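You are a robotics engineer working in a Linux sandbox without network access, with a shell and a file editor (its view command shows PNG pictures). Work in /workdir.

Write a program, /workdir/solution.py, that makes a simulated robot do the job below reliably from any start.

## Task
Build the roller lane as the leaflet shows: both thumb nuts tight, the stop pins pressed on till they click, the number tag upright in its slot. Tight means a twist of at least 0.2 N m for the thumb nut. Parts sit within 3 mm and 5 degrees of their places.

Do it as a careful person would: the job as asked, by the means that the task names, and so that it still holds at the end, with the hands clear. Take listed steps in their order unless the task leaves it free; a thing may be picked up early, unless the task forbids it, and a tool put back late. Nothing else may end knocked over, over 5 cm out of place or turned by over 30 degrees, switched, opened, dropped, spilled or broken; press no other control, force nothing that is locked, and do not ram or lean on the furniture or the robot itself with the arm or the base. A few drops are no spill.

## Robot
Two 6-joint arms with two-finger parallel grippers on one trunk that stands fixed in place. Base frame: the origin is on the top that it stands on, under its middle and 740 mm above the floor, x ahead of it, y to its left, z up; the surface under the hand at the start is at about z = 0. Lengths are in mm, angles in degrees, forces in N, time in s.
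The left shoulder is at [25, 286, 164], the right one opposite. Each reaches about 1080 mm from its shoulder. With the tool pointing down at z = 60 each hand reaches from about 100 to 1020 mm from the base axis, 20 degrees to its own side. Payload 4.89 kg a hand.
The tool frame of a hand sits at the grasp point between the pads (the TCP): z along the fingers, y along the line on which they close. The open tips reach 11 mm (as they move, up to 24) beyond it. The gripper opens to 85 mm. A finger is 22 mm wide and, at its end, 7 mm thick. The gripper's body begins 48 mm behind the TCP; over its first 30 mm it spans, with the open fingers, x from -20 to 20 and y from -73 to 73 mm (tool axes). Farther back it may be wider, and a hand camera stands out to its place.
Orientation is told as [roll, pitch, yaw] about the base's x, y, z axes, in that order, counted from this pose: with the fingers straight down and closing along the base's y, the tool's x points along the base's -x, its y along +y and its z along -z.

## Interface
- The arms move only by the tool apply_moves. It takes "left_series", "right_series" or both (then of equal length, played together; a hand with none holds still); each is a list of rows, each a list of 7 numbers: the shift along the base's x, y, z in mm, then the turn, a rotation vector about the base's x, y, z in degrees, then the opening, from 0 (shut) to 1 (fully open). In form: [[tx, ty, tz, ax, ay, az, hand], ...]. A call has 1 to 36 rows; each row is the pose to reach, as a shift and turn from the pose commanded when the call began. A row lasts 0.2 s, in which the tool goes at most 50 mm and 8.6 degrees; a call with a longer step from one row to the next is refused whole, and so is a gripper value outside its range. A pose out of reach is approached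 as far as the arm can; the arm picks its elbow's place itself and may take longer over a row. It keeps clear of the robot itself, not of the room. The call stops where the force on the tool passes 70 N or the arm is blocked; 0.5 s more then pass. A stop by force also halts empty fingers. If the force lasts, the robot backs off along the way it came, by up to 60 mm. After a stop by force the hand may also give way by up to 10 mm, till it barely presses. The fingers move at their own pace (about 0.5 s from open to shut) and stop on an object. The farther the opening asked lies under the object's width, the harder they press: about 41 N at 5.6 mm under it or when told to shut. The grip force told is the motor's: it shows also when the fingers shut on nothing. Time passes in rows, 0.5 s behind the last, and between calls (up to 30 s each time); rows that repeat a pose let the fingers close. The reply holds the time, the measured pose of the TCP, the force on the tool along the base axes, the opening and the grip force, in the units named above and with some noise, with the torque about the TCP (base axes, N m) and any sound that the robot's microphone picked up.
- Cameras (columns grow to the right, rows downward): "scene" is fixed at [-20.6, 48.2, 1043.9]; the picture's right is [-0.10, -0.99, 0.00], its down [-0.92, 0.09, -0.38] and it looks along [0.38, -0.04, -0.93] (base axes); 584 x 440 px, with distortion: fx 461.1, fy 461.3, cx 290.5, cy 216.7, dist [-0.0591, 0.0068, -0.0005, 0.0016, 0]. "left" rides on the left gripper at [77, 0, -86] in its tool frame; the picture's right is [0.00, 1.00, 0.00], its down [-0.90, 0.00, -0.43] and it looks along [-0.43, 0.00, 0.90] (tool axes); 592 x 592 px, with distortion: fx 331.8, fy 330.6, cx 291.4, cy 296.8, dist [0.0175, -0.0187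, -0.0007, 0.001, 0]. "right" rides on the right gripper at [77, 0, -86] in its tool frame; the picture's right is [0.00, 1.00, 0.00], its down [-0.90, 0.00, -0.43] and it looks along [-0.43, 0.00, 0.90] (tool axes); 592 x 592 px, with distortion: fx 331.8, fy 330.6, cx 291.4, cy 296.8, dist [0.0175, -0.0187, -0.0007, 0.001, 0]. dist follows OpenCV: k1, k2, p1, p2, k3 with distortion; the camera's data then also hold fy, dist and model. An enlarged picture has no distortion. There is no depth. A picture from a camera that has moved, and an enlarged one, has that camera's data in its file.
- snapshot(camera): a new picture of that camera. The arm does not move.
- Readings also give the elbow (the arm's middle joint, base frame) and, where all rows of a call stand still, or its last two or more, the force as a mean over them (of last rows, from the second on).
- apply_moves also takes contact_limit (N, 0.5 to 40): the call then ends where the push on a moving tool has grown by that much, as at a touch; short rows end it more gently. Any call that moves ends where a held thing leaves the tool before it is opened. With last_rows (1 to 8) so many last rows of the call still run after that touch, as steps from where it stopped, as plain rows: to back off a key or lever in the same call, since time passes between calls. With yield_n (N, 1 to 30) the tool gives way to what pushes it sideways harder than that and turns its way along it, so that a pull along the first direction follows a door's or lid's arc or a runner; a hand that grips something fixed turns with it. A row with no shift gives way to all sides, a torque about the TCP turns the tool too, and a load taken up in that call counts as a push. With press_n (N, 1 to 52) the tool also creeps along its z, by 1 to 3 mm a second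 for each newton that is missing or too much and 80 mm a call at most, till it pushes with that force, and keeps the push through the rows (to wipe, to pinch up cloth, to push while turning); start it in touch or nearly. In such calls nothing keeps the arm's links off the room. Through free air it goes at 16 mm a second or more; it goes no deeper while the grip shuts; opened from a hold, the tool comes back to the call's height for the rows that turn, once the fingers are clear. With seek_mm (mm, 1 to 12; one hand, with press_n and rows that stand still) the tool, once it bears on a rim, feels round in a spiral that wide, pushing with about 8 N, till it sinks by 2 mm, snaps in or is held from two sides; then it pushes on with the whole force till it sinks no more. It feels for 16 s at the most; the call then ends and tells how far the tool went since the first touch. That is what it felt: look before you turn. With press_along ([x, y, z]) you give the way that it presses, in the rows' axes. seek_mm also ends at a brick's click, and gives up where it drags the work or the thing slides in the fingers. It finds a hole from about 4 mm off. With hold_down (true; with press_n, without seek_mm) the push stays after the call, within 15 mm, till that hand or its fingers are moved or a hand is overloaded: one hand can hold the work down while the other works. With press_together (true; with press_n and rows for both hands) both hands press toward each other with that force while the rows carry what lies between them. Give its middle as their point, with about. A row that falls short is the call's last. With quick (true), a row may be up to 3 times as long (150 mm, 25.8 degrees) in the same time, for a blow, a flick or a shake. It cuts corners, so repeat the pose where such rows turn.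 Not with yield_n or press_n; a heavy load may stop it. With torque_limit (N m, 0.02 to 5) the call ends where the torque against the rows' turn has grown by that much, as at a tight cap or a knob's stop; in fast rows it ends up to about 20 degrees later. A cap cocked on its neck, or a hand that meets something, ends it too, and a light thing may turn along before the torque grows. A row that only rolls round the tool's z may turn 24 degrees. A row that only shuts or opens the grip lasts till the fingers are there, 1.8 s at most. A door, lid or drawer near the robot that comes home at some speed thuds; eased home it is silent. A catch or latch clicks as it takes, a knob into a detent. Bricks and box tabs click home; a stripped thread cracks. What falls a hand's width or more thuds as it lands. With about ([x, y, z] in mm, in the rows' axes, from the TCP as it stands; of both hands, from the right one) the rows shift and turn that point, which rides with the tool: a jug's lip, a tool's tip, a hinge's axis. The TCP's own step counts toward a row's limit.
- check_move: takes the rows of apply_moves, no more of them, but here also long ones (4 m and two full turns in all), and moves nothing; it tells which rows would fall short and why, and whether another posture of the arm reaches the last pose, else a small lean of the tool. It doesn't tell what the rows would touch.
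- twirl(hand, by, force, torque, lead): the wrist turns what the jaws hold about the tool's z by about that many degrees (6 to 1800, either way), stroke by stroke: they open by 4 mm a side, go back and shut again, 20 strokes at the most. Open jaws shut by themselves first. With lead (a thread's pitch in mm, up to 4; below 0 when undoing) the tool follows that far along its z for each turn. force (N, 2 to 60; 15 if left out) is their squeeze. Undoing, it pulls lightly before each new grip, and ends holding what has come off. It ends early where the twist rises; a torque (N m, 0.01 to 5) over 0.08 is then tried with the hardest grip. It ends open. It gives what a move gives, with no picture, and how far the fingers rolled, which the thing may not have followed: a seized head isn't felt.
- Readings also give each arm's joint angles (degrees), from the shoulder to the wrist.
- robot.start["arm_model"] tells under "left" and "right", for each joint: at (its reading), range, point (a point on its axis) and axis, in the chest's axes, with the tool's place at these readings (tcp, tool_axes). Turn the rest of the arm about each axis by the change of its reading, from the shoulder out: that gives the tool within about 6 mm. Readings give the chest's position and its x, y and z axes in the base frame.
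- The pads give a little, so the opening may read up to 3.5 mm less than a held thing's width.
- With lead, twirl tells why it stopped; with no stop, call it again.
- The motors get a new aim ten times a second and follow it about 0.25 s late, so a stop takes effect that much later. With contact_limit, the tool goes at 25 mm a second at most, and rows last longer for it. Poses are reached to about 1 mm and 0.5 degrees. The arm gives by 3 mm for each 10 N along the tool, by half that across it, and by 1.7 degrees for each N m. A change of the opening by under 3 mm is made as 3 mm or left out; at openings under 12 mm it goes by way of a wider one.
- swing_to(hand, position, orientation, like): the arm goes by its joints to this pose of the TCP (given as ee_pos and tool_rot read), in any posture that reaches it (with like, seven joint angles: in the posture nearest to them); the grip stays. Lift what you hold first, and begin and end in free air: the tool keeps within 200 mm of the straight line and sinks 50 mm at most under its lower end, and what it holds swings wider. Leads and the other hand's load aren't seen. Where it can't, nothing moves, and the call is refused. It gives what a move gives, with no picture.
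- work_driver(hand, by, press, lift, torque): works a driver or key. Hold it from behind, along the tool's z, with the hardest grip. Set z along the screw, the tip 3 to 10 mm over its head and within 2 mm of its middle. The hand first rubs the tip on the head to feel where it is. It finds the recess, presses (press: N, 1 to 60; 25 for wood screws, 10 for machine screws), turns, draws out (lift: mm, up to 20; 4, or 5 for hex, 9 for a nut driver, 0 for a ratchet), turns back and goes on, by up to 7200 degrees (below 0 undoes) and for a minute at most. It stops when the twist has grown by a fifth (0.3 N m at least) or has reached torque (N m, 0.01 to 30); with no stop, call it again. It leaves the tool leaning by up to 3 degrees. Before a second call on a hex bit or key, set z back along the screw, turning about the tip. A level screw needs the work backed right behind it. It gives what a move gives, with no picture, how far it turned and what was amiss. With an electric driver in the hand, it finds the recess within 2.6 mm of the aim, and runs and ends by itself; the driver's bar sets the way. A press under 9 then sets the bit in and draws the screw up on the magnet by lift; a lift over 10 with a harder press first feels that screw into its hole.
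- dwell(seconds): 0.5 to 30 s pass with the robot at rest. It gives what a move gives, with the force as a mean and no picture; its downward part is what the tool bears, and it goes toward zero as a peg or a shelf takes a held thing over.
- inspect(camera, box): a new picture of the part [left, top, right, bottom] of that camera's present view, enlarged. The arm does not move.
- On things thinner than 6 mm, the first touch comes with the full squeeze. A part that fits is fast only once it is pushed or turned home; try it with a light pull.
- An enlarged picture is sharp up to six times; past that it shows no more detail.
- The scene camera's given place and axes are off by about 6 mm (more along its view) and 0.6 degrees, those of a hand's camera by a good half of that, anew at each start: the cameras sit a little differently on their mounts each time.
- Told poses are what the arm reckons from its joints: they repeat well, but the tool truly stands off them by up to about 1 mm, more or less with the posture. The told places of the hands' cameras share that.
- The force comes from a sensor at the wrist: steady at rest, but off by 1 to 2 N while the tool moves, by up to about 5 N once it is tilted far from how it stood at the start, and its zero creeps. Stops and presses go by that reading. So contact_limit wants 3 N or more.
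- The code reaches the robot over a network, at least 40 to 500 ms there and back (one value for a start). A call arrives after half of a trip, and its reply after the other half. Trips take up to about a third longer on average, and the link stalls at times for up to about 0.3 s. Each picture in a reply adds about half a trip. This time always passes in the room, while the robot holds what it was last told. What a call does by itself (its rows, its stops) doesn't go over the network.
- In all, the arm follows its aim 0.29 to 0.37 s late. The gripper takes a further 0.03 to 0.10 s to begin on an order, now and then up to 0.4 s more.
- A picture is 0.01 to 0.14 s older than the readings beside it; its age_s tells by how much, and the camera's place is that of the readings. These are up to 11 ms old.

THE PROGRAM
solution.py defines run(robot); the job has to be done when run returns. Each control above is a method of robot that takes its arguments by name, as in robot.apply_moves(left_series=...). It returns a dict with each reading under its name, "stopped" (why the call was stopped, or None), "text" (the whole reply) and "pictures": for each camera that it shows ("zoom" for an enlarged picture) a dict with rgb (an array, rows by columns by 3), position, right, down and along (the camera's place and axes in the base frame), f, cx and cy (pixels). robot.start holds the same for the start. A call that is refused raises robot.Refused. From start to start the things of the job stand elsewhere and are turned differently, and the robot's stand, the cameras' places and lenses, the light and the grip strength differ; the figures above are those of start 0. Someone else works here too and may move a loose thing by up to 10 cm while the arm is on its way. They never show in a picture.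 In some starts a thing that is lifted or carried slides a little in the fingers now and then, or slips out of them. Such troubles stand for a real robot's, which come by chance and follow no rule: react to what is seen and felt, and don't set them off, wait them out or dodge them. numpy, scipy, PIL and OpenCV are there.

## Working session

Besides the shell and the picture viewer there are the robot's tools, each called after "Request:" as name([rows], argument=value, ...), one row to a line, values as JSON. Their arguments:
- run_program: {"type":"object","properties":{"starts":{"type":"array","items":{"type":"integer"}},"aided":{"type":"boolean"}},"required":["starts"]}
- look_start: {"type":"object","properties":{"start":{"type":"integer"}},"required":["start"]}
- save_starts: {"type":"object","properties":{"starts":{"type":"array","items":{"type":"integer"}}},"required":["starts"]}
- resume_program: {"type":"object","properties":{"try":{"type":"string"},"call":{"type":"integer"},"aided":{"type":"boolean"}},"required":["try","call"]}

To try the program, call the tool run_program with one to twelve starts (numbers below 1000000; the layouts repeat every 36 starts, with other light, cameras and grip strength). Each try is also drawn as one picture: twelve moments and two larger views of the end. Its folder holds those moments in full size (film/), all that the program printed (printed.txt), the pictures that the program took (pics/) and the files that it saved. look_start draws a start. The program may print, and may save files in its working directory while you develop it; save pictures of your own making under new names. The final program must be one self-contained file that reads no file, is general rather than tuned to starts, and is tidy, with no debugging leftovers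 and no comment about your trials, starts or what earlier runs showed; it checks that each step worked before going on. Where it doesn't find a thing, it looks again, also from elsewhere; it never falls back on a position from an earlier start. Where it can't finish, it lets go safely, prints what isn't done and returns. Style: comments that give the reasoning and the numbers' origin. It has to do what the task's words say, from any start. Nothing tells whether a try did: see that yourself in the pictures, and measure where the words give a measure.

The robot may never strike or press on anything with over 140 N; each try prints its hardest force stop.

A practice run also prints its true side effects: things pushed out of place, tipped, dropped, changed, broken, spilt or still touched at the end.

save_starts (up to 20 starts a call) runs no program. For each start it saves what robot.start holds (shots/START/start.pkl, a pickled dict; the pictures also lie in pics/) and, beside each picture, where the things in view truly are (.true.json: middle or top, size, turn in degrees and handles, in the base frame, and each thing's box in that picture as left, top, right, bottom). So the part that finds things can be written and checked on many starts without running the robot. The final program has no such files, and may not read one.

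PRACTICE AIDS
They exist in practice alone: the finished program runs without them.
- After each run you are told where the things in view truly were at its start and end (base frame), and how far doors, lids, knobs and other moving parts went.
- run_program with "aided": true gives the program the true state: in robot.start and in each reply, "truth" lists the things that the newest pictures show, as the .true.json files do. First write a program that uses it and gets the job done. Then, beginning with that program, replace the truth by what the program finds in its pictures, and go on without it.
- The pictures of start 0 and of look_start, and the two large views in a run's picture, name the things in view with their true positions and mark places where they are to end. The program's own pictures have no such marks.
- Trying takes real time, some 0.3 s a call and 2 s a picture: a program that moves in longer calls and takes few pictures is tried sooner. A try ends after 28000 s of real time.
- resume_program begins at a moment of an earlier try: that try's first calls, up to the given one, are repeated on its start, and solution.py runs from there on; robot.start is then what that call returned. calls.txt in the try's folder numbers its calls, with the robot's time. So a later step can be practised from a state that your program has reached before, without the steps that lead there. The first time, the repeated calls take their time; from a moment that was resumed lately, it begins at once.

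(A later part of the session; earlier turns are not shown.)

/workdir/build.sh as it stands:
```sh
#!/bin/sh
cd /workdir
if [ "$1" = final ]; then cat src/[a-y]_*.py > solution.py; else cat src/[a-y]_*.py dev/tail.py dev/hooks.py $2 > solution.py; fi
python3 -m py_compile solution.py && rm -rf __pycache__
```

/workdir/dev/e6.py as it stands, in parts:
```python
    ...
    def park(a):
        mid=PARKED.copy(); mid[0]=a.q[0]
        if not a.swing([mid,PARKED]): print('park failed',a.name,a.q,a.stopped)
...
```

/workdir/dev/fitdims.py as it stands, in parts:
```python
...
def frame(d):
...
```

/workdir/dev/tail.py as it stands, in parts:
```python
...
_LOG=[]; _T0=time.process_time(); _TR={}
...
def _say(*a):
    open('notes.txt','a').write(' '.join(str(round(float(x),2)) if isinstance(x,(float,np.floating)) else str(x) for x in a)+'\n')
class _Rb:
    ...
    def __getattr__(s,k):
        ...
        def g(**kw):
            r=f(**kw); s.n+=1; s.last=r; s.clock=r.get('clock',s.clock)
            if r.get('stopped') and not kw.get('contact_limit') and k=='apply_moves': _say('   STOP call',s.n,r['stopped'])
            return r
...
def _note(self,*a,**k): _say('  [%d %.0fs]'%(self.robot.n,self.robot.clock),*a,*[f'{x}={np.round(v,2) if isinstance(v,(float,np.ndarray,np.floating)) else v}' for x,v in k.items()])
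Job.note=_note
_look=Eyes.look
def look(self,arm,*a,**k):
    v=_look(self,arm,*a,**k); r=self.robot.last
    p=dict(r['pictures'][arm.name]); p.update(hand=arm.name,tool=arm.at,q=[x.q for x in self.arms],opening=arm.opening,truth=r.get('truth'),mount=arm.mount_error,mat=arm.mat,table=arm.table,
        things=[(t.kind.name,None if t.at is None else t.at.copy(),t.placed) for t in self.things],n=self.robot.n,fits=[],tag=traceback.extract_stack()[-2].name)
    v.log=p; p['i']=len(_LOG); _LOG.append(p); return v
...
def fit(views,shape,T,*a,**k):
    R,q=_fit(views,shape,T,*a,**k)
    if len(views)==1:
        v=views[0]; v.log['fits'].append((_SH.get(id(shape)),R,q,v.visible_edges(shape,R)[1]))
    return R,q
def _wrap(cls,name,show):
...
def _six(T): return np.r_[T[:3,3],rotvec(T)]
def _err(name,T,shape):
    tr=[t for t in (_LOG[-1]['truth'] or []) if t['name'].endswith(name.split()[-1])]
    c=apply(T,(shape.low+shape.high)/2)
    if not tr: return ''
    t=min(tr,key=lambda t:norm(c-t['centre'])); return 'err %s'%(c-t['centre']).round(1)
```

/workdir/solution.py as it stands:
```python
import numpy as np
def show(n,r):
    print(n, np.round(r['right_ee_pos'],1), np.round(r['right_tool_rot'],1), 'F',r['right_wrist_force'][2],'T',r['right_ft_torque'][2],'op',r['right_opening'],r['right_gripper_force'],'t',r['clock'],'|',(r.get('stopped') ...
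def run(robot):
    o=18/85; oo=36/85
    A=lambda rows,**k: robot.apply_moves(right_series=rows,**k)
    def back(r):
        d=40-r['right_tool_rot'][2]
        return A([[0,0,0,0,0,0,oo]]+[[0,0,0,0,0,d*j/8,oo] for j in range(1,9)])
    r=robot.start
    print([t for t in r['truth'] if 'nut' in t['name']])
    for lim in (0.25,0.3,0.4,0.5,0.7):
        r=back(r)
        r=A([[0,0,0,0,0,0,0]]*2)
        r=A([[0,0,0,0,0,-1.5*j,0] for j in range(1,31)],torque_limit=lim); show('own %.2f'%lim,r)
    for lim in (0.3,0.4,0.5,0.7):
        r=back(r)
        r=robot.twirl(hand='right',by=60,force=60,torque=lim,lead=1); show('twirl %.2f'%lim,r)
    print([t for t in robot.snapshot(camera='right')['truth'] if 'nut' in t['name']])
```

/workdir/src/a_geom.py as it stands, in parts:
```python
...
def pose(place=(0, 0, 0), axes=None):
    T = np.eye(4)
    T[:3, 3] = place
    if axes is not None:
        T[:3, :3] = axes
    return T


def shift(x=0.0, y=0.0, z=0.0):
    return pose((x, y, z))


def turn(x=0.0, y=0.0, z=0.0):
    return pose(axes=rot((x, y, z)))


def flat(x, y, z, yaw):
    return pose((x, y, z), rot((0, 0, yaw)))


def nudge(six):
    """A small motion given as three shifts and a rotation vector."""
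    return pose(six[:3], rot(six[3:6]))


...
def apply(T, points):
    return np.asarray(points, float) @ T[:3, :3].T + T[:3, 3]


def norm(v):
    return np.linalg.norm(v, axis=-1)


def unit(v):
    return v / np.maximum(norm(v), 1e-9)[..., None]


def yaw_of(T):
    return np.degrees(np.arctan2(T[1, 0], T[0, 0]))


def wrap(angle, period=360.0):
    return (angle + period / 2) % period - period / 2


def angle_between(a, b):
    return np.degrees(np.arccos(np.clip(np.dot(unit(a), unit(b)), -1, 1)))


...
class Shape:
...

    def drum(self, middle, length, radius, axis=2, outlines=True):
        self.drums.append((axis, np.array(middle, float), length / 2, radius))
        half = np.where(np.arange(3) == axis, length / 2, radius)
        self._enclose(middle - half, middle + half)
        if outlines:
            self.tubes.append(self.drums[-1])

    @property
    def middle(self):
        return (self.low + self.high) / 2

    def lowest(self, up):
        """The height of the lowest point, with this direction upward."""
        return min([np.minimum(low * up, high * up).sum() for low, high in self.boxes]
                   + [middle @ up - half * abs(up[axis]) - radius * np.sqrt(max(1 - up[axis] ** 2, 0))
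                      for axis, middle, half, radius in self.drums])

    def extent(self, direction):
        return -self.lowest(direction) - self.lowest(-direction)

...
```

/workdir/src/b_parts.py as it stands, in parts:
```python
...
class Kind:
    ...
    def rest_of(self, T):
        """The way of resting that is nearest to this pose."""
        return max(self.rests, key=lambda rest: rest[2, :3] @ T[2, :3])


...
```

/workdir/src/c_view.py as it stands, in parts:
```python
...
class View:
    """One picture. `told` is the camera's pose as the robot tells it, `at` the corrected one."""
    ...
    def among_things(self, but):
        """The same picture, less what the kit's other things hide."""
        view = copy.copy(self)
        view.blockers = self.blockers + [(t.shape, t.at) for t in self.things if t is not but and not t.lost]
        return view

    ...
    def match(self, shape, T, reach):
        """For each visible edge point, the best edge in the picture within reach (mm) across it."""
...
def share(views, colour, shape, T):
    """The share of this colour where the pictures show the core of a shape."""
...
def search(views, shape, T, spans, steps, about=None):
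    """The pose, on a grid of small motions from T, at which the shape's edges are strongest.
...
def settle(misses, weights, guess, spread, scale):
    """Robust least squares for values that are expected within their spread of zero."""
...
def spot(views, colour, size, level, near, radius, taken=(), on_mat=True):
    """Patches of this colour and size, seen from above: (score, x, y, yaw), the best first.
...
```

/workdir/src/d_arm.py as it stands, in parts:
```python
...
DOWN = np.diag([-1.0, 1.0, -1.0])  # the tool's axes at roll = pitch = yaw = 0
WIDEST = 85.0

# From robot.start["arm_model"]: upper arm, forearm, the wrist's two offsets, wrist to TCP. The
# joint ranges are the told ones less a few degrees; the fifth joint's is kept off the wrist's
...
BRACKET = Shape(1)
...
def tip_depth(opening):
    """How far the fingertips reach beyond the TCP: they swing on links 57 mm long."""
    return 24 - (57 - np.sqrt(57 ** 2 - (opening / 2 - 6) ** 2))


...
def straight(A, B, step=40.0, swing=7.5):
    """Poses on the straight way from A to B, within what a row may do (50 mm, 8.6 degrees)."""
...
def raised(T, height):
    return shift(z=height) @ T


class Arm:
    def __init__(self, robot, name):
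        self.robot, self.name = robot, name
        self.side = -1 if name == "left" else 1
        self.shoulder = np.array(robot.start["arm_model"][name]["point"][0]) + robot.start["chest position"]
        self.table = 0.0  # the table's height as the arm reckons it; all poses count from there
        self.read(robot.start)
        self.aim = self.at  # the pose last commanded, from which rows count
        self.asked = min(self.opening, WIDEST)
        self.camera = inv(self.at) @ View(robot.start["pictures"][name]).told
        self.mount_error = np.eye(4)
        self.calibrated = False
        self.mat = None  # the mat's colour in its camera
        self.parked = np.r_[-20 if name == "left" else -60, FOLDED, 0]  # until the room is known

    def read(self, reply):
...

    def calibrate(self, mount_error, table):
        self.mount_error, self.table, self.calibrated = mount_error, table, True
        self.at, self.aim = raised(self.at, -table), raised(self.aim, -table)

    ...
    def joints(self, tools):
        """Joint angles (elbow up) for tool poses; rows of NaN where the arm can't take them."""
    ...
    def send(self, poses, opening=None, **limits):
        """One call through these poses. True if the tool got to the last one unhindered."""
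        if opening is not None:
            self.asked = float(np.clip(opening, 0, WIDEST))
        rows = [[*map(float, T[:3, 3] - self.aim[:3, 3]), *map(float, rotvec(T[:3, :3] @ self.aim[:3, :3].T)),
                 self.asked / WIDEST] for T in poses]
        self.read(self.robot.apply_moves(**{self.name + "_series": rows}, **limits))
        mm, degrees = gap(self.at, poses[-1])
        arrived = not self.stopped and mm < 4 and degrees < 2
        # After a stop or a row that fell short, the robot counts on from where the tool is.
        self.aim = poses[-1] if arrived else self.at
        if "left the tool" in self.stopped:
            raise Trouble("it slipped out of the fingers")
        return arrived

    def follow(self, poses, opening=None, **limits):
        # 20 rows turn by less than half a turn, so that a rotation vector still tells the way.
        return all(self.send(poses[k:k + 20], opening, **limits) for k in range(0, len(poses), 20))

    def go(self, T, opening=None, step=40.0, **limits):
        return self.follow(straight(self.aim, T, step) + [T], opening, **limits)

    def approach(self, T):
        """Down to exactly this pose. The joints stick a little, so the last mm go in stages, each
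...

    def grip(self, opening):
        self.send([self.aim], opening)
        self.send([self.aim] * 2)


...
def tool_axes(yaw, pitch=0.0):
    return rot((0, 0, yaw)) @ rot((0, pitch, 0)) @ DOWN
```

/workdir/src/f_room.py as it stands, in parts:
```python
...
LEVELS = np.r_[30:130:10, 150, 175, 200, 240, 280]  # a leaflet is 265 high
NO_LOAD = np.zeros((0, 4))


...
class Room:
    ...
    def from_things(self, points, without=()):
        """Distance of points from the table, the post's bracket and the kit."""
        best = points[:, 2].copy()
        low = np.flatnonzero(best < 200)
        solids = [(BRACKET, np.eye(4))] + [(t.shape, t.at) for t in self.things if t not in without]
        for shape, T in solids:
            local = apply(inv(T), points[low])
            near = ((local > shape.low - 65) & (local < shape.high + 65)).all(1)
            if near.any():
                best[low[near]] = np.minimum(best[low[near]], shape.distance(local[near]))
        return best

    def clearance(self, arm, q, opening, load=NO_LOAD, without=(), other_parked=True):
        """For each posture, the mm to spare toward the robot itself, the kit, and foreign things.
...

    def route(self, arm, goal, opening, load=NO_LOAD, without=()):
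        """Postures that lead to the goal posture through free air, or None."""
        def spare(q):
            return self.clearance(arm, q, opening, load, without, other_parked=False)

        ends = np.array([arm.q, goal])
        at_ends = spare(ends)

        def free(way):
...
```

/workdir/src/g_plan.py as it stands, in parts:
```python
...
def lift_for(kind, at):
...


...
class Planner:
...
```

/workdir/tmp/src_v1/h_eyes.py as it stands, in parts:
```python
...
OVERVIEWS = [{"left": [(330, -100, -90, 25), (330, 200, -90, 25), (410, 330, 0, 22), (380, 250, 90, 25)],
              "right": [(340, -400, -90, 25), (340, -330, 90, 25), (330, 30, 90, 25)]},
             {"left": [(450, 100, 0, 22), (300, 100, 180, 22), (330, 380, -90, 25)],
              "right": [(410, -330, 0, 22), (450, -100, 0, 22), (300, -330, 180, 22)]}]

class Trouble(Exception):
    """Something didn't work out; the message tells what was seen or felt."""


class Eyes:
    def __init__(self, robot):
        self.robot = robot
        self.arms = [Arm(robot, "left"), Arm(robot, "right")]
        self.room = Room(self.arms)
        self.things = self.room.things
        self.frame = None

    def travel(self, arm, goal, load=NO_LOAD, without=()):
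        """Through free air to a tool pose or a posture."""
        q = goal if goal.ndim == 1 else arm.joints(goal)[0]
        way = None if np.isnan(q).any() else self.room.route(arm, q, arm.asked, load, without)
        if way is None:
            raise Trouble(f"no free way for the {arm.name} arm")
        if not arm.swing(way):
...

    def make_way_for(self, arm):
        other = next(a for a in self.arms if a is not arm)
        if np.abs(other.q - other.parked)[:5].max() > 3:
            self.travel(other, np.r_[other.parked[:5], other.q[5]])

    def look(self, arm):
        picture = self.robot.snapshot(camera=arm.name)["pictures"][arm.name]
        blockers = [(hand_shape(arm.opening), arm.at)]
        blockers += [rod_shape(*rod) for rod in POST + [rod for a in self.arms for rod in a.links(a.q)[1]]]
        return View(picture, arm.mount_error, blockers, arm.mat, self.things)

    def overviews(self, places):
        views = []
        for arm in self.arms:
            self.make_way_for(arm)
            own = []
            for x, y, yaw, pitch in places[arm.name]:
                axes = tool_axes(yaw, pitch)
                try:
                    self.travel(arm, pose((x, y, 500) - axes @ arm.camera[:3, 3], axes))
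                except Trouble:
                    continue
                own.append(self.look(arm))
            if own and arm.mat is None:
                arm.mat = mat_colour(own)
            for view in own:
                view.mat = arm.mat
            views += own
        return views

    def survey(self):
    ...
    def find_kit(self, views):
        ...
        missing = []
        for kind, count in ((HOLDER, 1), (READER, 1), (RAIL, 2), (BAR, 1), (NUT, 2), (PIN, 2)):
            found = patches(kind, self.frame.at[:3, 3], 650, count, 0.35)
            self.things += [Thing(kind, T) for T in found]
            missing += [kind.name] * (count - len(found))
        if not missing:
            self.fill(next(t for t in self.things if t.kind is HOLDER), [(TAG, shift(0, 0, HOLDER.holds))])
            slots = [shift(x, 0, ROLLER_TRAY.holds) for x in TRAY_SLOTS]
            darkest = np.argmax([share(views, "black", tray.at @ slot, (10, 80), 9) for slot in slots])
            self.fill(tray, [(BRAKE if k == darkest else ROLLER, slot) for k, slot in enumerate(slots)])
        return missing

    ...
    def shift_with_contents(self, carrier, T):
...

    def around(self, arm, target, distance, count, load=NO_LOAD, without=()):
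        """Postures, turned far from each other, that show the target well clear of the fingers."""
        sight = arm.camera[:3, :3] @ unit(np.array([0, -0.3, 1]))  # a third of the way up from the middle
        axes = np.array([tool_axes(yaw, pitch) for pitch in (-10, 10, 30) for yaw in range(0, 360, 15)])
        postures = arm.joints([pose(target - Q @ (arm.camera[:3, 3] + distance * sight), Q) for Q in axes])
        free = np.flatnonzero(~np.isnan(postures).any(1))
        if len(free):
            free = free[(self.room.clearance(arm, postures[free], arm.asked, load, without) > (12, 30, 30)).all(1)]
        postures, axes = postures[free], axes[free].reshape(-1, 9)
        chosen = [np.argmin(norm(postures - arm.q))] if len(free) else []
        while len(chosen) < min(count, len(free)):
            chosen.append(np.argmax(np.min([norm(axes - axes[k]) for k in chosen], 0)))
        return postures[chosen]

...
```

```bash
cd /workdir && python3 - <<'EOF'
def sub(p,a,b,cnt=1):
    s=open(p).read(); assert s.count(a)>=1,(p,a); open(p,'w').write(s.replace(a,b) if cnt==0 else s.replace(a,b,cnt))
def between(p,a,b,new):
    s=open(p).read(); i=s.index(a); j=s.index(b,i) if b else len(s); open(p,'w').write(s[:i]+new+s[j:])
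p='src/h_eyes.py'
between(p,'class Trouble','class Eyes','''EDGES_FIT = 0.35  # of a part that is there, half or more of the edges fit; of an empty place, a quarter


def level_at(thing, T):
    """Axes at the middle of a thing at pose T: upright, and along its own x or y, whichever lies flatter."""
    return flat(*apply(T, thing.shape.middle), yaw_of(T if abs(T[2, 0]) < 0.7 else T @ turn(z=90)))


''')
sub(p,'''        self.frame = None

    def travel(self, arm, goal, load=NO_LOAD, without=()):
        """Through free air to a tool pose or a posture."""
        q = goal if goal.ndim == 1 else arm.joints(goal)[0]
        way = None if np.isnan(q).any() else self.room.route(arm, q, arm.asked, load, without)
''','''        self.frame = None
        self.arm = self.arms[1]  # the one at work; the other is parked

    def travel(self, arm, goal):
        """Through free air to a tool pose or a posture."""
        q = goal if goal.ndim == 1 else arm.joints(goal)[0]
        way = None if np.isnan(q).any() else self.room.route(arm, q)
''')
between(p,'    def make_way_for','    def look','''    def park(self, arm):
        if np.abs(arm.q - arm.parked)[:5].max() > 3:
            self.travel(arm, np.r_[arm.parked[:5], arm.q[5]])

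    def switch_to(self, arm):
        self.park(next(a for a in self.arms if a is not arm))
        self.arm = arm

''')
sub(p,'''        return View(picture, arm.mount_error, blockers, arm.mat, self.things)
''','''        return View(picture, arm.mount_error, arm.table, blockers, arm.mat, self.things)
''')
sub(p,'''            self.make_way_for(arm)
''','''            self.switch_to(arm)
''')
sub(p,'''share(views, "black", tray.at @ slot, (10, 80), 9)''','''share(views, "black", BRAKE.shape, tray.at @ slot)''')
between(p,'    def around(',None,'''    def around(self, arm, target, distance, count):
        """Postures, turned far from each other, that show the target well clear of the fingers."""
        sight = arm.camera[:3, :3] @ unit(np.array([0, -0.3, 1]))  # a third of the way up from the middle
        axes = np.array([tool_axes(yaw, pitch) for pitch in (-10, 10, 30) for yaw in range(0, 360, 15)])
        postures = arm.joints([pose(target - Q @ (arm.camera[:3, 3] + distance * sight), Q) for Q in axes])
        free = np.flatnonzero(~np.isnan(postures).any(1))
        if len(free):
            free = free[(self.room.clearance(arm, postures[free], arm.asked, arm.load) > (12, 30, 30)).all(1)]
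        postures, axes = postures[free], axes[free].reshape(-1, 9)
        chosen = [np.argmin(norm(postures - arm.q))] if len(free) else []
        while len(chosen) < min(count, len(free)):
            chosen.append(np.argmax(np.min([norm(axes - axes[k]) for k in chosen], 0)))
        return sorted(postures[chosen], key=lambda q: q[5])

    def look_around(self, target, distance, count):
        """Pictures of the target from different sides, from farther off where the room is tight."""
        for farther in (0, 60, 120):
            postures = self.around(self.arm, target, distance + farther, count)
            if len(postures) == count:
                break
        views = []
        for q in postures:
            try:
                self.travel(self.arm, q)
            except Trouble:
                continue
            views.append(self.look(self.arm))
        return views

    def calibrate(self):
        """The camera sits some mm off its told place. That shifts the frame differently in pictures
        from different sides, so five of them give both the camera's true place and the frame's."""
        views, matches = [], []
        for view in self.look_around(apply(self.frame.at, (-30, 0, 30)), 270, 5):
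            view = view.among_things(but=self.frame)
            T, _ = search([view], FRAME, self.frame.at, (15, 15, 20, 0, 0, 2), (3, 3, 4, 1, 1, 1))
            T, quality = fit([view], FRAME, T, (4, 4, 6, 0.5, 0.5, 1), (3, 2, 1.2, 0.8))
            if quality > EDGES_FIT:
                views.append(view)
                matches.append(view.match(FRAME, T, 1.0))
        if len(views) < 3:
            self.frame.lost = True
            raise Trouble("the frame isn't where it was")

        def misses(values):
            for view in views:
                view.at = view.told @ nudge(values[:6])
            return np.concatenate([v.misses(m, self.frame.at @ nudge(values[6:])) for v, m in zip(views, matches)])

        values = np.zeros(12)
        for reach in (30, 10, 3, 2, 1.5, 1):
            weights = np.concatenate([m[3] for m in matches])
            values = settle(misses, weights, values, (4, 4, 8, 0.5, 0.5, 0.5, 8, 8, 1, 0.15, 0.15, 2), reach / 3)
            misses(values)
            if reach < 10:
                matches = [view.match(FRAME, self.frame.at @ nudge(values[6:]), reach / 2) for view in views]
        T = self.frame.at @ nudge(values[6:])
        self.arm.calibrate(nudge(values[:6]), T[2, 3])
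        self.shift_with_contents(self.frame, flat(*T[:2, 3], 0, yaw_of(T)))

    def measure(self, view, thing, T, span, spin):
        """The pose of a thing that rests near T, by its edges, and the share of them that fit."""
        spin = 0 if thing.kind.round and abs(T[2, 2]) > 0.9 else spin
        views = [view.among_things(but=thing)]
        guesses = T, search(views, thing.shape, T, (span, span, 0, 0, 0, spin), np.ones(6), level_at(thing, T))[0]
        return max((fit(views, thing.shape, G, (2, 2, 0.5, 0, 0, spin / 2), about=level_at(thing, G)) for G in guesses),
                   key=lambda found: found[1])

    def recognise(self, view, thing, T, span, spin):
        """Take the thing to rest near T if both its edges and its colour are there."""
        T, quality = self.measure(view, thing, T, span, spin)
        colour = share([view.among_things(but=thing)], thing.kind.colour, thing.shape, T)
        if quality < EDGES_FIT or (colour < 0.4 and not thing.kind.holds):
            return False
        self.shift_with_contents(thing, T)
        return True

    def locate(self, view, thing):
        """Find a thing in one picture: where it was, or else by its colour within the 100 mm by
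        which someone may have moved it."""
        kind = thing.kind
        if thing.carrier:
            return self.locate(view, thing.carrier) and self.recognise(view, thing, thing.at, 5, 2)
        if self.recognise(view, thing, thing.at, 12, 6):
            return True
        taken = [t for t in self.things if thing not in (t, t.carrier)]
        found = spot([view], kind.colour, kind.size, kind.level, thing.middle, 130, taken)
        return any(self.recognise(view, thing, flat(x, y, 0, yaw) @ kind.rests[0], 6, 6)
                   for _, x, y, yaw in itertools.islice(found, 3))

    def locate_frame(self, view):
        T, quality = self.measure(view, self.frame, flat(*self.frame.at[:2, 3], 0, yaw_of(self.frame.at)), 4, 1)
        if quality < EDGES_FIT:
            self.frame.lost = True
            raise Trouble("the frame isn't where it was")
        self.shift_with_contents(self.frame, T)

    def in_hand(self, view, thing):
        """Measure the held thing. It mostly sits as it lay, give or take some mm along its length;
        only a clearly better fit shows that it has slid down or swivelled between the pads."""
        arm, shape = self.arm, thing.shape
        T = arm.at @ arm.held
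        pads = arm.at @ shift(z=tip_depth(arm.opening) - 7)
        lengthwise = pose(pads[:3, 3], np.c_[unit(np.cross(pads[:3, 1], EZ)), pads[:3, 1], EZ])
        lengthwise[:3, 2] = np.cross(lengthwise[:3, 0], lengthwise[:3, 1])
        best = (T, -1.0)
        for spans, step, spread in (((6, 0, 0, 0, 0, 0), 0.5, (1, 1, 0.3, 0.1, 0.3, 0.3)),
                                    ((8, 0, 8, 0, 14, 0), 1, (1.5, 1, 1.5, 0.1, 2, 0.3)),
                                    ((shape.high[1], 0, 0, 0, 0, 0), 1, (1, 1, 1, 0.1, 1, 0.3))):
            G, _ = search([view], shape, T, spans, np.full(6, step), lengthwise)
            found = fit([view], shape, G, spread, about=lengthwise)
            if found[1] > best[1] + 0.1:
                best = found
        if best[1] < EDGES_FIT:
            raise Trouble("it doesn't show in the fingers as it should")
        thing.at = best[0]
        arm.held = inv(arm.at) @ thing.at
''')
p='src/d_arm.py'
sub(p,'''        self.calibrated = False
''','''        self.calibrated = False
        self.thing = self.grip = self.held = None  # what it holds, how, and its pose in tool axes
''')
sub(p,'''    def calibrate(self,''','''    @property
    def load(self):
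        return self.grip.load() if self.thing else NO_LOAD

    def calibrate(self,''')
sub(p,'''    def grip(self, opening):''','''    def set_opening(self, opening):''')
sub(p,'''WIDEST = 85.0
''','''WIDEST = 85.0
NO_LOAD = np.zeros((0, 4))
''')
p='src/f_room.py'
sub(p,'''NO_LOAD = np.zeros((0, 4))
''','')
sub(p,'''    def route(self, arm, goal, opening, load=NO_LOAD, without=()):''','''    def route(self, arm, goal):''')
sub(p,'''self.clearance(arm, q, opening, load, without, other_parked=False)''','''self.clearance(arm, q, arm.asked, arm.load, other_parked=False)''')
sub(p,'''        solids = [(BRACKET, np.eye(4))] + [(t.shape, t.at) for t in self.things if t not in without]''','''        without = [*without, *(arm.thing for arm in self.arms)]
        solids = [(BRACKET, np.eye(4))] + [(t.shape, t.at) for t in self.things if t not in without]''')
EOF
cat > src/i_find.py <<'EOF'

    def find(self, thing):
        """Look for a lost thing where it was last, and then all over the table."""
        if self.examine(thing, thing.middle):
            return
        for places in OVERVIEWS:
            views = self.overviews(places)
            if any(self.examine(thing, place) for place in self.sightings(views, thing, thing.middle, 800)[:4]):
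                return
        raise Trouble(f"the {thing.kind.name} isn't to be seen")

    def sightings(self, views, thing, near, radius):
        return []

    def examine(self, thing, place):
        views = self.look_around(place * (1, 1, 0) + 20 * EZ, 260, 3)
        return any(self.locate(view, thing) for view in views)
EOF
cat > src/k_job.py <<'EOF'


# ----------------------------------------------------------------------------------------------
# The job.
# ----------------------------------------------------------------------------------------------

ATTEMPTS = 10  # moves for one part; standing up a nut that lies on its top takes two of them
TOUCH = 5.0  # N; the force reading is off by up to 2 N while the tool moves
SEATED = 3.0  # mm; a part that rests on a rim instead stands 6 mm or more proud
ON_STUD = 9.5  # mm; a nut takes the thread 7.5 mm over its seat, and the stud's tip is 12 mm over it
THREAD = 1.0  # mm a turn (M6)
TIGHT, TIGHT_ENOUGH = 0.3, 0.24  # N m; 0.2 is asked for, and a weak grip slips at about 0.3


class Job(Eyes):
    def __init__(self, robot):
        super().__init__(robot)
        self.planner = Planner(self.room)

    def choose(self, kind, place):
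        """A plan for the step, with its arm ready. Changing arms costs some time, a first use more."""
        things = [t for t in self.things if t.kind is kind and not t.placed]
        while True:
            arms = {arm: 0 if arm is self.arm else 1.5 if arm.calibrated else 3 for arm in self.arms}
            plan = self.planner.plan(things, self.frame.at @ place, arms)
            self.switch_to(plan.arm)
            if plan.arm.calibrated:
                return plan
            self.calibrate()

    def reach(self, T, height):
        """Bring the hand over this tool pose; one that it can't get over isn't planned again."""
        try:
            if gap(self.arm.at, raised(T, height))[0] > 30 or not self.arm.go(raised(T, height)):
                self.travel(self.arm, raised(T, height))
        except Trouble:
            if not self.arm.thing or self.holding():
                self.planner.barred.append((self.arm, T))
            raise

    def lower(self, T, start, beyond):
        """From so far over this tool pose, down till the hand touches something or is so far beyond
        it. Returns how far above the pose it has stopped."""
        arm = self.arm
        if arm.approach(raised(T, start)):
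            arm.go(raised(arm.aim, -start - beyond), step=2, contact_limit=TOUCH)
        return arm.at[2, 3] - T[2, 3]

    def holding(self):
        return abs(self.arm.opening - self.arm.grip.width + 0.5) < 3.3  # the pads give by up to 3.5 mm

    def pick(self, plan):
        arm, thing, grip, kind = plan.arm, plan.thing, plan.grip, plan.thing.kind
        lift = lift_for(kind, plan.start)
        arm.asked = grip.opening
        self.reach(plan.start @ grip.tool, lift)
        thing.at = plan.start
        if not self.locate(self.look(arm), thing):
            thing.lost = True
            raise Trouble("it isn't where it was")
        if np.hypot(*gap(plan.start, thing.at)) > 18:
            raise Trouble("it has been moved")
        T = thing.at @ grip.tool
        self.reach(T, lift)
        if self.lower(T, kind.shape.extent(thing.at[2, :3]) + 3, 0) > 2:
            self.planner.barred.append((arm, T))
            arm.go(raised(arm.aim, lift))
            raise Trouble("the fingers didn't get down beside it")
        arm.set_opening(0)
        arm.thing, arm.grip, arm.held = thing, grip, inv(arm.at) @ thing.at
        arm.held[1, 3] -= apply(arm.held, thing.shape.middle)[1]  # the fingers centre it
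        thing.carrier = None
        if not self.holding():
            opening, thing.lost = arm.opening, True
            self.let_go(lift)
            raise Trouble(f"the fingers shut to {opening:.0f} mm")
        arm.go(raised(T, lift), step=20)

    def let_go(self, lift):
        arm = self.arm
        arm.thing.at = arm.at @ arm.held
        arm.set_opening(arm.grip.opening)
        arm.thing = None
        arm.go(raised(arm.aim, lift), step=20)

    def hover(self, end):
        """Carry the held thing over this pose, and measure how it sits in the fingers now."""
        arm = self.arm
        self.reach(end @ inv(arm.held), lift_for(arm.thing.kind, end) + 15)
        if not self.holding():
            raise Trouble("it slipped out of the fingers")
        view = self.look(arm)
        self.in_hand(view, arm.thing)
        return view

    def set_down(self, end):
        """Lay the held thing on the table."""
        arm, lift = self.arm, lift_for(self.arm.thing.kind, end)
        self.reach(end @ inv(arm.held), lift)
        try:
            self.hover(end)
        except Trouble:
            if not self.holding():
                raise
        T = end @ inv(arm.held)
        self.reach(T, lift)
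        self.lower(T, 25, 5)
        self.let_go(lift)

    def insert(self, plan, place):
        """Lower the held part into its place. Returns the tool pose at which it is right home."""
        arm, kind = plan.arm, plan.thing.kind
        seated = {NUT: ON_STUD, PIN: PIN.entry / 2}.get(kind, SEATED)
        # One picture gives both the part and its place, so the camera's errors mostly cancel. What
        # is left of them lies along the part's length, so further tries go a little to either side.
        for aside in (0, 0, 1.3, -1.3):
            self.locate_frame(self.hover(self.frame.at @ place))
            T = self.frame.at @ place @ shift(y=aside) @ inv(arm.held)
            self.reach(T, lift_for(kind, plan.end) + 15)
            proud = self.lower(T, kind.entry + 3, 4)
            if kind.round and seated < proud < kind.entry + 2:  # on the tip of its stud or post
                arm.send([arm.aim] * 3, press_n=8, seek_mm=3, press_along=[0, 0, -1])
                proud = arm.at[2, 3] - T[2, 3]
            if proud < seated and self.holding():
                return raised(arm.aim, -proud)
            arm.go(raised(arm.aim, lift_for(kind, plan.end) + 15 - proud), step=20)
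        self.planner.barred.append((arm, T))
        raise Trouble(f"it stops {proud:.0f} mm above its place")

    def press_on(self):
        """Push the held pin down till it clicks; push fits take 24 N at the most."""
        arm = self.arm
        for force in (28, 40):
            arm.send([arm.aim] * 15, press_n=force, press_along=[0, 0, -1])
            if arm.heard:
                return True
        return False

    def screw_on(self, stroke):
        """Run the held nut down, stroke by stroke, and tighten it. Returns the twist reached."""
        arm = self.arm
        first, axis = arm.aim, pose((arm.at @ arm.held)[:3, 3])
        turned, twist, at_seat, slips = 0.0, 0.0, False, 0

        def rolled(angle):
            return raised(axis @ turn(z=-angle) @ inv(axis) @ first, -THREAD * (turned + angle) / 360)

        while turned < 11 * 360 and slips < 3:  # the stud is good for 7.5 turns
            begin, zero = arm.at, arm.torque[2]
            if at_seat:
                # The twist rises over some 20 degrees. A stop by torque would twist the nut back,
                # so it is read at rest, between small steps.
                arm.set_opening(0)
                for angle in np.arange(3, min(stroke, 60), 3):
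                    arm.send([rolled(angle)] * 3)
                    twist = max(twist, arm.torque[2] - zero)
                    if twist > TIGHT:
                        break
                if twist > TIGHT_ENOUGH:
                    break
                at_seat = twist > 0.1
                slips += at_seat
            else:
                arm.send([arm.aim] + [rolled(angle) for angle in np.arange(7.5, stroke + 1, 7.5)], 0, torque_limit=0.1)
                at_seat = "torque" in arm.stopped
            turned += max(wrap(yaw_of(begin) - yaw_of(arm.at)), 10) * (twist < 0.1)
            arm.follow([arm.aim] + straight(arm.aim, rolled(0)), arm.grip.opening)
        return twist, turned / 360

    def put(self, plan, place):
        arm, thing, kind = plan.arm, plan.thing, plan.thing.kind
        place = place @ inv(self.frame.at @ place) @ plan.end  # turned as the grip needs it
        place[:3, 3] = (inv(self.frame.at) @ plan.end)[:3, 3]
        self.insert(plan, place)
        fast = True
        if kind is NUT:
            twist, turns = self.screw_on(plan.stroke)
            fast = twist > TIGHT_ENOUGH
        elif kind is PIN:
            fast = self.press_on()
        self.let_go(lift_for(kind, plan.end) + 15)
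        view = self.look(arm)
        self.locate_frame(view)
        T, quality = self.measure(view, thing, self.frame.at @ place, 5, 3)
        thing.at, thing.placed, thing.carrier = self.frame.at @ place, True, self.frame

    def regroup(self):
        """After a mishap: empty the hand, and find what isn't where it was."""
        arm = self.arm
        if arm.thing and not self.holding():
            arm.thing.at, arm.thing.lost, arm.thing = arm.at @ arm.held, True, None
        if arm.thing:
            kind = arm.thing.kind
            spots = self.planner.spots(arm, arm.thing, arm.grip, kind.rest_of(arm.at @ arm.held))
            self.set_down(spots[0])
        for thing in self.things:
            if thing.lost:
                self.find(thing)
                thing.lost = False

    def step(self, kind, place):
        for _ in range(ATTEMPTS):
            try:
                self.regroup()
                plan = self.choose(kind, place)
                self.pick(plan)
                if plan.final:
                    return self.put(plan, place)
                self.set_down(plan.end)
            except Trouble as trouble:
                print(f"{kind.name}: {trouble}")
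                if "seen" in str(trouble):
                    break
        raise Trouble("gave up")


def run(robot):
    job = Job(robot)
    job.survey()
    for kind, place in STEPS:
        job.step(kind, place)
    for arm in job.arms:
        job.park(arm)
EOF
cat > dev/hooks.py <<'EOF'
_wrap(Eyes,'survey',lambda s,r:([int(a.parked[0]) for a in s.arms],s.room.wall,'cpu %.0f'%(time.process_time()-_T0)))
_wrap(Eyes,'calibrate',lambda s,r:(s.arm.name,_six(s.arm.mount_error),s.arm.table,_err('frame',s.frame.at,FRAME),[round(p['fits'][-1][2],2) for p in _LOG[-5:]]))
_wrap(Eyes,'locate',lambda s,r,v,t:('#%d'%v.log['i'],r,t.kind.name,_fits(v),_err(t.kind.name,t.at,t.shape)))
_wrap(Eyes,'locate_frame',lambda s,r,v:(_fits(v,2),s.frame.at[:3,3],yaw_of(s.frame.at)))
_wrap(Eyes,'in_hand',lambda s,r,v,t:('#%d'%v.log['i'],_fits(v),_six(s.arm.grip.tool@s.arm.held),_err(t.kind.name,t.at,t.shape)))
_wrap(Eyes,'find',lambda s,r,t:(t.kind.name,t.middle,t.at[2,:3],_err(t.kind.name,t.at,t.shape)))
_wrap(Job,'choose',lambda s,r,kind,place:('=====',kind.name,r.arm.name,'cost',r.cost,'tilt',round(angle_between((r.start@r.grip.tool)[:3,2],-EZ)),r.stroke or '','' if r.final else 'TABLE %s'%r.end[:3,3]))
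_wrap(Job,'lower',lambda s,r,T,*a:('proud',r,'off',(s.arm.at-T)[:2,3],'deg',gap(s.arm.at,T)[1],'touch' if s.arm.stopped else '',s.arm.heard))
_wrap(Job,'pick',lambda s,r,plan:('opening',plan.arm.opening,'grip',s.robot.last[plan.arm.name+'_gripper_force']))
_wrap(Job,'insert',lambda s,r,*a:(s.arm.at[2,3]-r[2,3],))
_wrap(Job,'press_on',lambda s,r:(r,s.arm.heard,s.arm.force))
_wrap(Job,'screw_on',lambda s,r,*a:r)
_wrap(Job,'set_down',lambda s,r,end:(end[:3,3],))
_wrap(Job,'put',lambda s,r,plan,place:('#%d'%_LOG[-1]['i'],[(round(f[2],2),_six(inv(plan.thing.at)@f[1])[[0,1,2,5]].round(1)) for f in _LOG[-1]['fits'][-2:]],_err(plan.thing.kind.name,plan.thing.at,plan.thing.shape)))
EOF
python3 - <<'EOF'
p='/workdir/dev/tail.py'; s=open(p).read()
s=s.replace("table=arm.table,","table0=arm.table,").replace("Job.note=_note\n","")
s=s.replace("things=[(t.kind.name,None if t.at is None else t.at.copy(),t.placed) for t in self.things],","things=[(t.kind.name,t.at.copy(),t.placed) for t in self.things],lost=[k for k,t in enumerate(self.things) if t.lost],held=[k for k,t in enumerate(self.things) if t is arm.thing],")
s=s.replace("""if r.get('stopped') and not kw.get('contact_limit') and k=='apply_moves': _say('   STOP call',s.n,r['stopped'])""","""if r.get('stopped') and k=='apply_moves' and 'changed by as much' not in r['stopped']: _say('   STOP call',s.n,r['stopped'][:90],r['left_ee_pos' if 'left_series' in kw else 'right_ee_pos'])
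            if r.get('heard'): _say('   HEARD call',s.n,r['heard'])""")
s+='''def _fits(v,n=3): return [round(f[2],2) for f in v.log['fits'][-n:]]
'''
open(p,'w').write(s)
EOF
./build.sh && echo ok
```

```text
ok
```

Request:
run_program(starts=[1,2], aided=true)

```text
start 1: the program crashed; ended at 11 s after 5 calls; force stops 0; side effects: none; picture: runs/020_start1/film.png
truly, at the start (base frame, mm): lane frame middle [312.0, -22.0, 33.0], turned -89.0 degrees; tag reader middle [412.0, 379.0, 8.0], turned -135.0 degrees; lane roller middle [307.0, -248.0, 24.0], turned -96.0 degrees; brake roller middle [288.0, -415.0, 24.0], turned -96.0 degrees; lane roller middle [302.0, -289.0, 24.0], turned -96.0 degrees; lane roller middle [298.0, -331.0, 24.0], turned -96.0 degrees; lane roller middle [293.0, -373.0, 24.0], turned -96.0 degrees; lane roller middle [284.0, -456.0, 24.0], turned -96.0 degrees; guide rail middle [409.0, 41.0, 7.0], turned -89.0 degrees; guide rail middle [442.0, 19.0, 7.0], turned -91.0 degrees; stop bar middle [412.0, 208.0, 6.0], turned -92.0 degrees; number tag middle [294.0, 290.0, 24.0], turned -35.0 degrees; thumb nut middle [138.0, -26.0, 9.0], turned -138.0 degrees; stop pin middle [118.0, 100.0, 11.0], turned -176.0 degrees; thumb nut middle [475.0, 265.0, 9.0], turned -153.0 degrees; leaflet middle [586.0, 17.0, 133.0], turned -91.0 degrees
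truly, at the end (base frame, mm): lane frame middle [312.0, -22.0, 33.0], turned -89.0 degrees; tag reader middle [412.0, 379.0, 8.0], turned -135.0 degrees; lane roller middle [307.0, -248.0, 24.0], turned -96.0 degrees; brake roller middle [288.0, -415.0, 24.0], turned -96.0 degrees; lane roller middle [302.0, -289.0, 24.0], turned -96.0 degrees; lane roller middle [298.0, -331.0, 24.0], turned -96.0 degrees; lane roller middle [293.0, -373.0, 24.0], turned -96.0 degrees; lane roller middle [284.0, -456.0, 24.0], turned -96.0 degrees; guide rail middle [409.0, 41.0, 7.0], turned -89.0 degrees; guide rail middle [442.0, 19.0, 7.0], turned -91.0 degrees; stop bar middle [412.0, 208.0, 6.0], turned -92.0 degrees; number tag middle [294.0, 290.0, 24.0], turned -35.0 degrees; thumb nut middle [138.0, -26.0, 9.0], turned -138.0 degrees; stop pin middle [118.0, 100.0, 11.0], turned -176.0 degrees; thumb nut middle [475.0, 265.0, 9.0], turned -153.0 degrees; stop pin middle [218.0, 412.0, 11.0], turned -50.0 degrees
Traceback (most recent call last):
  File "solution.py", line 1698, in run
    job.survey()
    ~~~~~~~~~~^^
  File "solution.py", line 1741, in g
    try: r=f(self,*a,**k)
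           ~^^^^^^^^^^^^^
  File "solution.py", line 1291, in survey
    views += self.overviews(places)
             ~~~~~~~~~~~~~~^^^^^^^^
  File "solution.py", line 1278, in overviews
    own.append(self.look(arm))
               ~~~~~~~~~^^^^^
  File "solution.py", line 1727, in look
    p=dict(r['pictures'][arm.name]); p.update(hand=arm.name,tool=arm.at,q=[x.q for x in self.arms],opening=arm.opening,truth=r.get('truth'),mount=arm.mount_error,mat=arm.mat,table0=arm.table,
           ~^^^^^^^^^^^^
TypeError: 'function' object is not subscriptable

start 2: the program crashed; ended at 11 s after 5 calls; force stops 0; side effects: none; picture: runs/020_start2/film.png
truly, at the start (base frame, mm): lane frame middle [296.0, -295.0, 33.0], turned -88.0 degrees; tag reader middle [407.0, -69.0, 8.0], turned 145.0 degrees; lane roller middle [294.0, -593.0, 24.0], turned -109.0 degrees; brake roller middle [240.0, -753.0, 24.0], turned -109.0 degrees; lane roller middle [280.0, -633.0, 24.0], turned -109.0 degrees; lane roller middle [267.0, -673.0, 24.0], turned -109.0 degrees; lane roller middle [254.0, -713.0, 24.0], turned -109.0 degrees; lane roller middle [227.0, -793.0, 24.0], turned -109.0 degrees; guide rail middle [409.0, -408.0, 7.0], turned -91.0 degrees; guide rail middle [465.0, -257.0, 7.0], turned 90.0 degrees; stop bar middle [580.0, 95.0, 6.0], turned -99.0 degrees; number tag middle [176.0, -71.0, 24.0], turned -19.0 degrees; thumb nut middle [222.0, 50.0, 9.0], turned -111.0 degrees; stop pin middle [420.0, 4.0, 11.0], turned 70.0 degrees; thumb nut middle [315.0, -3.0, 9.0], turned 107.0 degrees; stop pin middle [142.0, -283.0, 11.0], turned -161.0 degrees
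truly, at the end (base frame, mm): lane frame middle [296.0, -295.0, 33.0], turned -88.0 degrees; tag reader middle [407.0, -69.0, 8.0], turned 145.0 degrees; lane roller middle [294.0, -593.0, 24.0], turned -109.0 degrees; brake roller middle [240.0, -753.0, 24.0], turned -109.0 degrees; lane roller middle [280.0, -633.0, 24.0], turned -109.0 degrees; lane roller middle [267.0, -673.0, 24.0], turned -109.0 degrees; lane roller middle [254.0, -713.0, 24.0], turned -109.0 degrees; lane roller middle [227.0, -793.0, 24.0], turned -109.0 degrees; guide rail middle [409.0, -408.0, 7.0], turned -91.0 degrees; guide rail middle [465.0, -257.0, 7.0], turned 90.0 degrees; stop bar middle [580.0, 95.0, 6.0], turned -99.0 degrees; number tag middle [176.0, -71.0, 24.0], turned -19.0 degrees; thumb nut middle [222.0, 50.0, 9.0], turned -111.0 degrees; stop pin middle [420.0, 4.0, 11.0], turned 70.0 degrees; thumb nut middle [315.0, -3.0, 9.0], turned 107.0 degrees; stop pin middle [142.0, -283.0, 11.0], turned -161.0 degrees
Traceback (most recent call last):
  File "solution.py", line 1698, in run
    job.survey()
    ~~~~~~~~~~^^
  File "solution.py", line 1741, in g
    try: r=f(self,*a,**k)
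           ~^^^^^^^^^^^^^
  File "solution.py", line 1291, in survey
    views += self.overviews(places)
             ~~~~~~~~~~~~~~^^^^^^^^
  File "solution.py", line 1278, in overviews
    own.append(self.look(arm))
               ~~~~~~~~~^^^^^
  File "solution.py", line 1727, in look
    p=dict(r['pictures'][arm.name]); p.update(hand=arm.name,tool=arm.at,q=[x.q for x in self.arms],opening=arm.opening,truth=r.get('truth'),mount=arm.mount_error,mat=arm.mat,table0=arm.table,
           ~^^^^^^^^^^^^
TypeError: 'function' object is not subscriptable
```

```bash
cd /workdir && cat >> dev/hooks.py <<'EOF'
_run=run
def run(robot):
    try: _run(_Rb(robot))
    except Exception: _say(traceback.format_exc()); print(traceback.format_exc().strip().split('\n')[-1])
    finally:
        _say('cpu',time.process_time()-_T0)
        for p in _LOG: p['rgb']=cv2.imencode('.jpg',p['rgb'],[cv2.IMWRITE_JPEG_QUALITY,98,cv2.IMWRITE_JPEG_SAMPLING_FACTOR,cv2.IMWRITE_JPEG_SAMPLING_FACTOR_444])[1]
        pickle.dump(_LOG,open('log.pkl','wb'))
EOF
./build.sh && wc -l src/*.py && python3 -m pyflakes solution.py 2>&1 | head -5
```

```text
  203 src/a_geom.py
  179 src/b_parts.py
  264 src/c_view.py
  220 src/d_arm.py
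  162 src/f_room.py
  184 src/g_plan.py
  250 src/h_eyes.py
   17 src/i_find.py
  223 src/k_job.py
 1702 total
python3.13: No module named pyflakes
```

Request:
run_program(starts=[1], aided=true)

```text
start 1: the program ran to its end; ended at 1078 s after 545 calls; force stops 0; side effects: none; picture: runs/021_start1/film.png
truly, at the start (base frame, mm): lane frame middle [312.0, -22.0, 33.0], turned -89.0 degrees; tag reader middle [412.0, 379.0, 8.0], turned -135.0 degrees; lane roller middle [307.0, -248.0, 24.0], turned -96.0 degrees; brake roller middle [288.0, -415.0, 24.0], turned -96.0 degrees; lane roller middle [302.0, -289.0, 24.0], turned -96.0 degrees; lane roller middle [298.0, -331.0, 24.0], turned -96.0 degrees; lane roller middle [293.0, -373.0, 24.0], turned -96.0 degrees; lane roller middle [284.0, -456.0, 24.0], turned -96.0 degrees; guide rail middle [409.0, 41.0, 7.0], turned -89.0 degrees; guide rail middle [442.0, 19.0, 7.0], turned -91.0 degrees; stop bar middle [412.0, 208.0, 6.0], turned -92.0 degrees; number tag middle [294.0, 290.0, 24.0], turned -35.0 degrees; thumb nut middle [138.0, -26.0, 9.0], turned -138.0 degrees; stop pin middle [118.0, 100.0, 11.0], turned -176.0 degrees; thumb nut middle [475.0, 265.0, 9.0], turned -153.0 degrees; leaflet middle [586.0, 17.0, 133.0], turned -91.0 degrees
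truly, at the end (base frame, mm): lane frame middle [311.0, -22.0, 33.0], turned -89.0 degrees; tag reader middle [310.0, -49.0, 15.0], turned 91.0 degrees; lane roller middle [311.0, -27.0, 35.0], turned -90.0 degrees; brake roller middle [311.0, 19.0, 35.0], turned -89.0 degrees; lane roller middle [310.0, 65.0, 35.0], turned -90.0 degrees; lane roller middle [312.0, -118.0, 35.0], turned -89.0 degrees; lane roller middle [312.0, -164.0, 35.0], turned -89.0 degrees; lane roller middle [312.0, -72.0, 35.0], turned -90.0 degrees; guide rail middle [374.0, -49.0, 47.0], turned -89.0 degrees; guide rail middle [247.0, -50.0, 47.0], turned -90.0 degrees; stop bar middle [309.0, 109.0, 36.0], turned -89.0 degrees; number tag middle [308.0, 144.0, 34.0], turned 1.0 degrees; thumb nut middle [375.0, -49.0, 62.0], turned 179.0 degrees; stop pin middle [283.0, 108.0, 53.0], turned 159.0 degrees; thumb nut middle [247.0, -50.0, 62.0], turned -110.0 degrees; stop pin middle [335.0, 109.0, 53.0], turned -152.0 degrees
number tag: it stops 14 mm above its place
```

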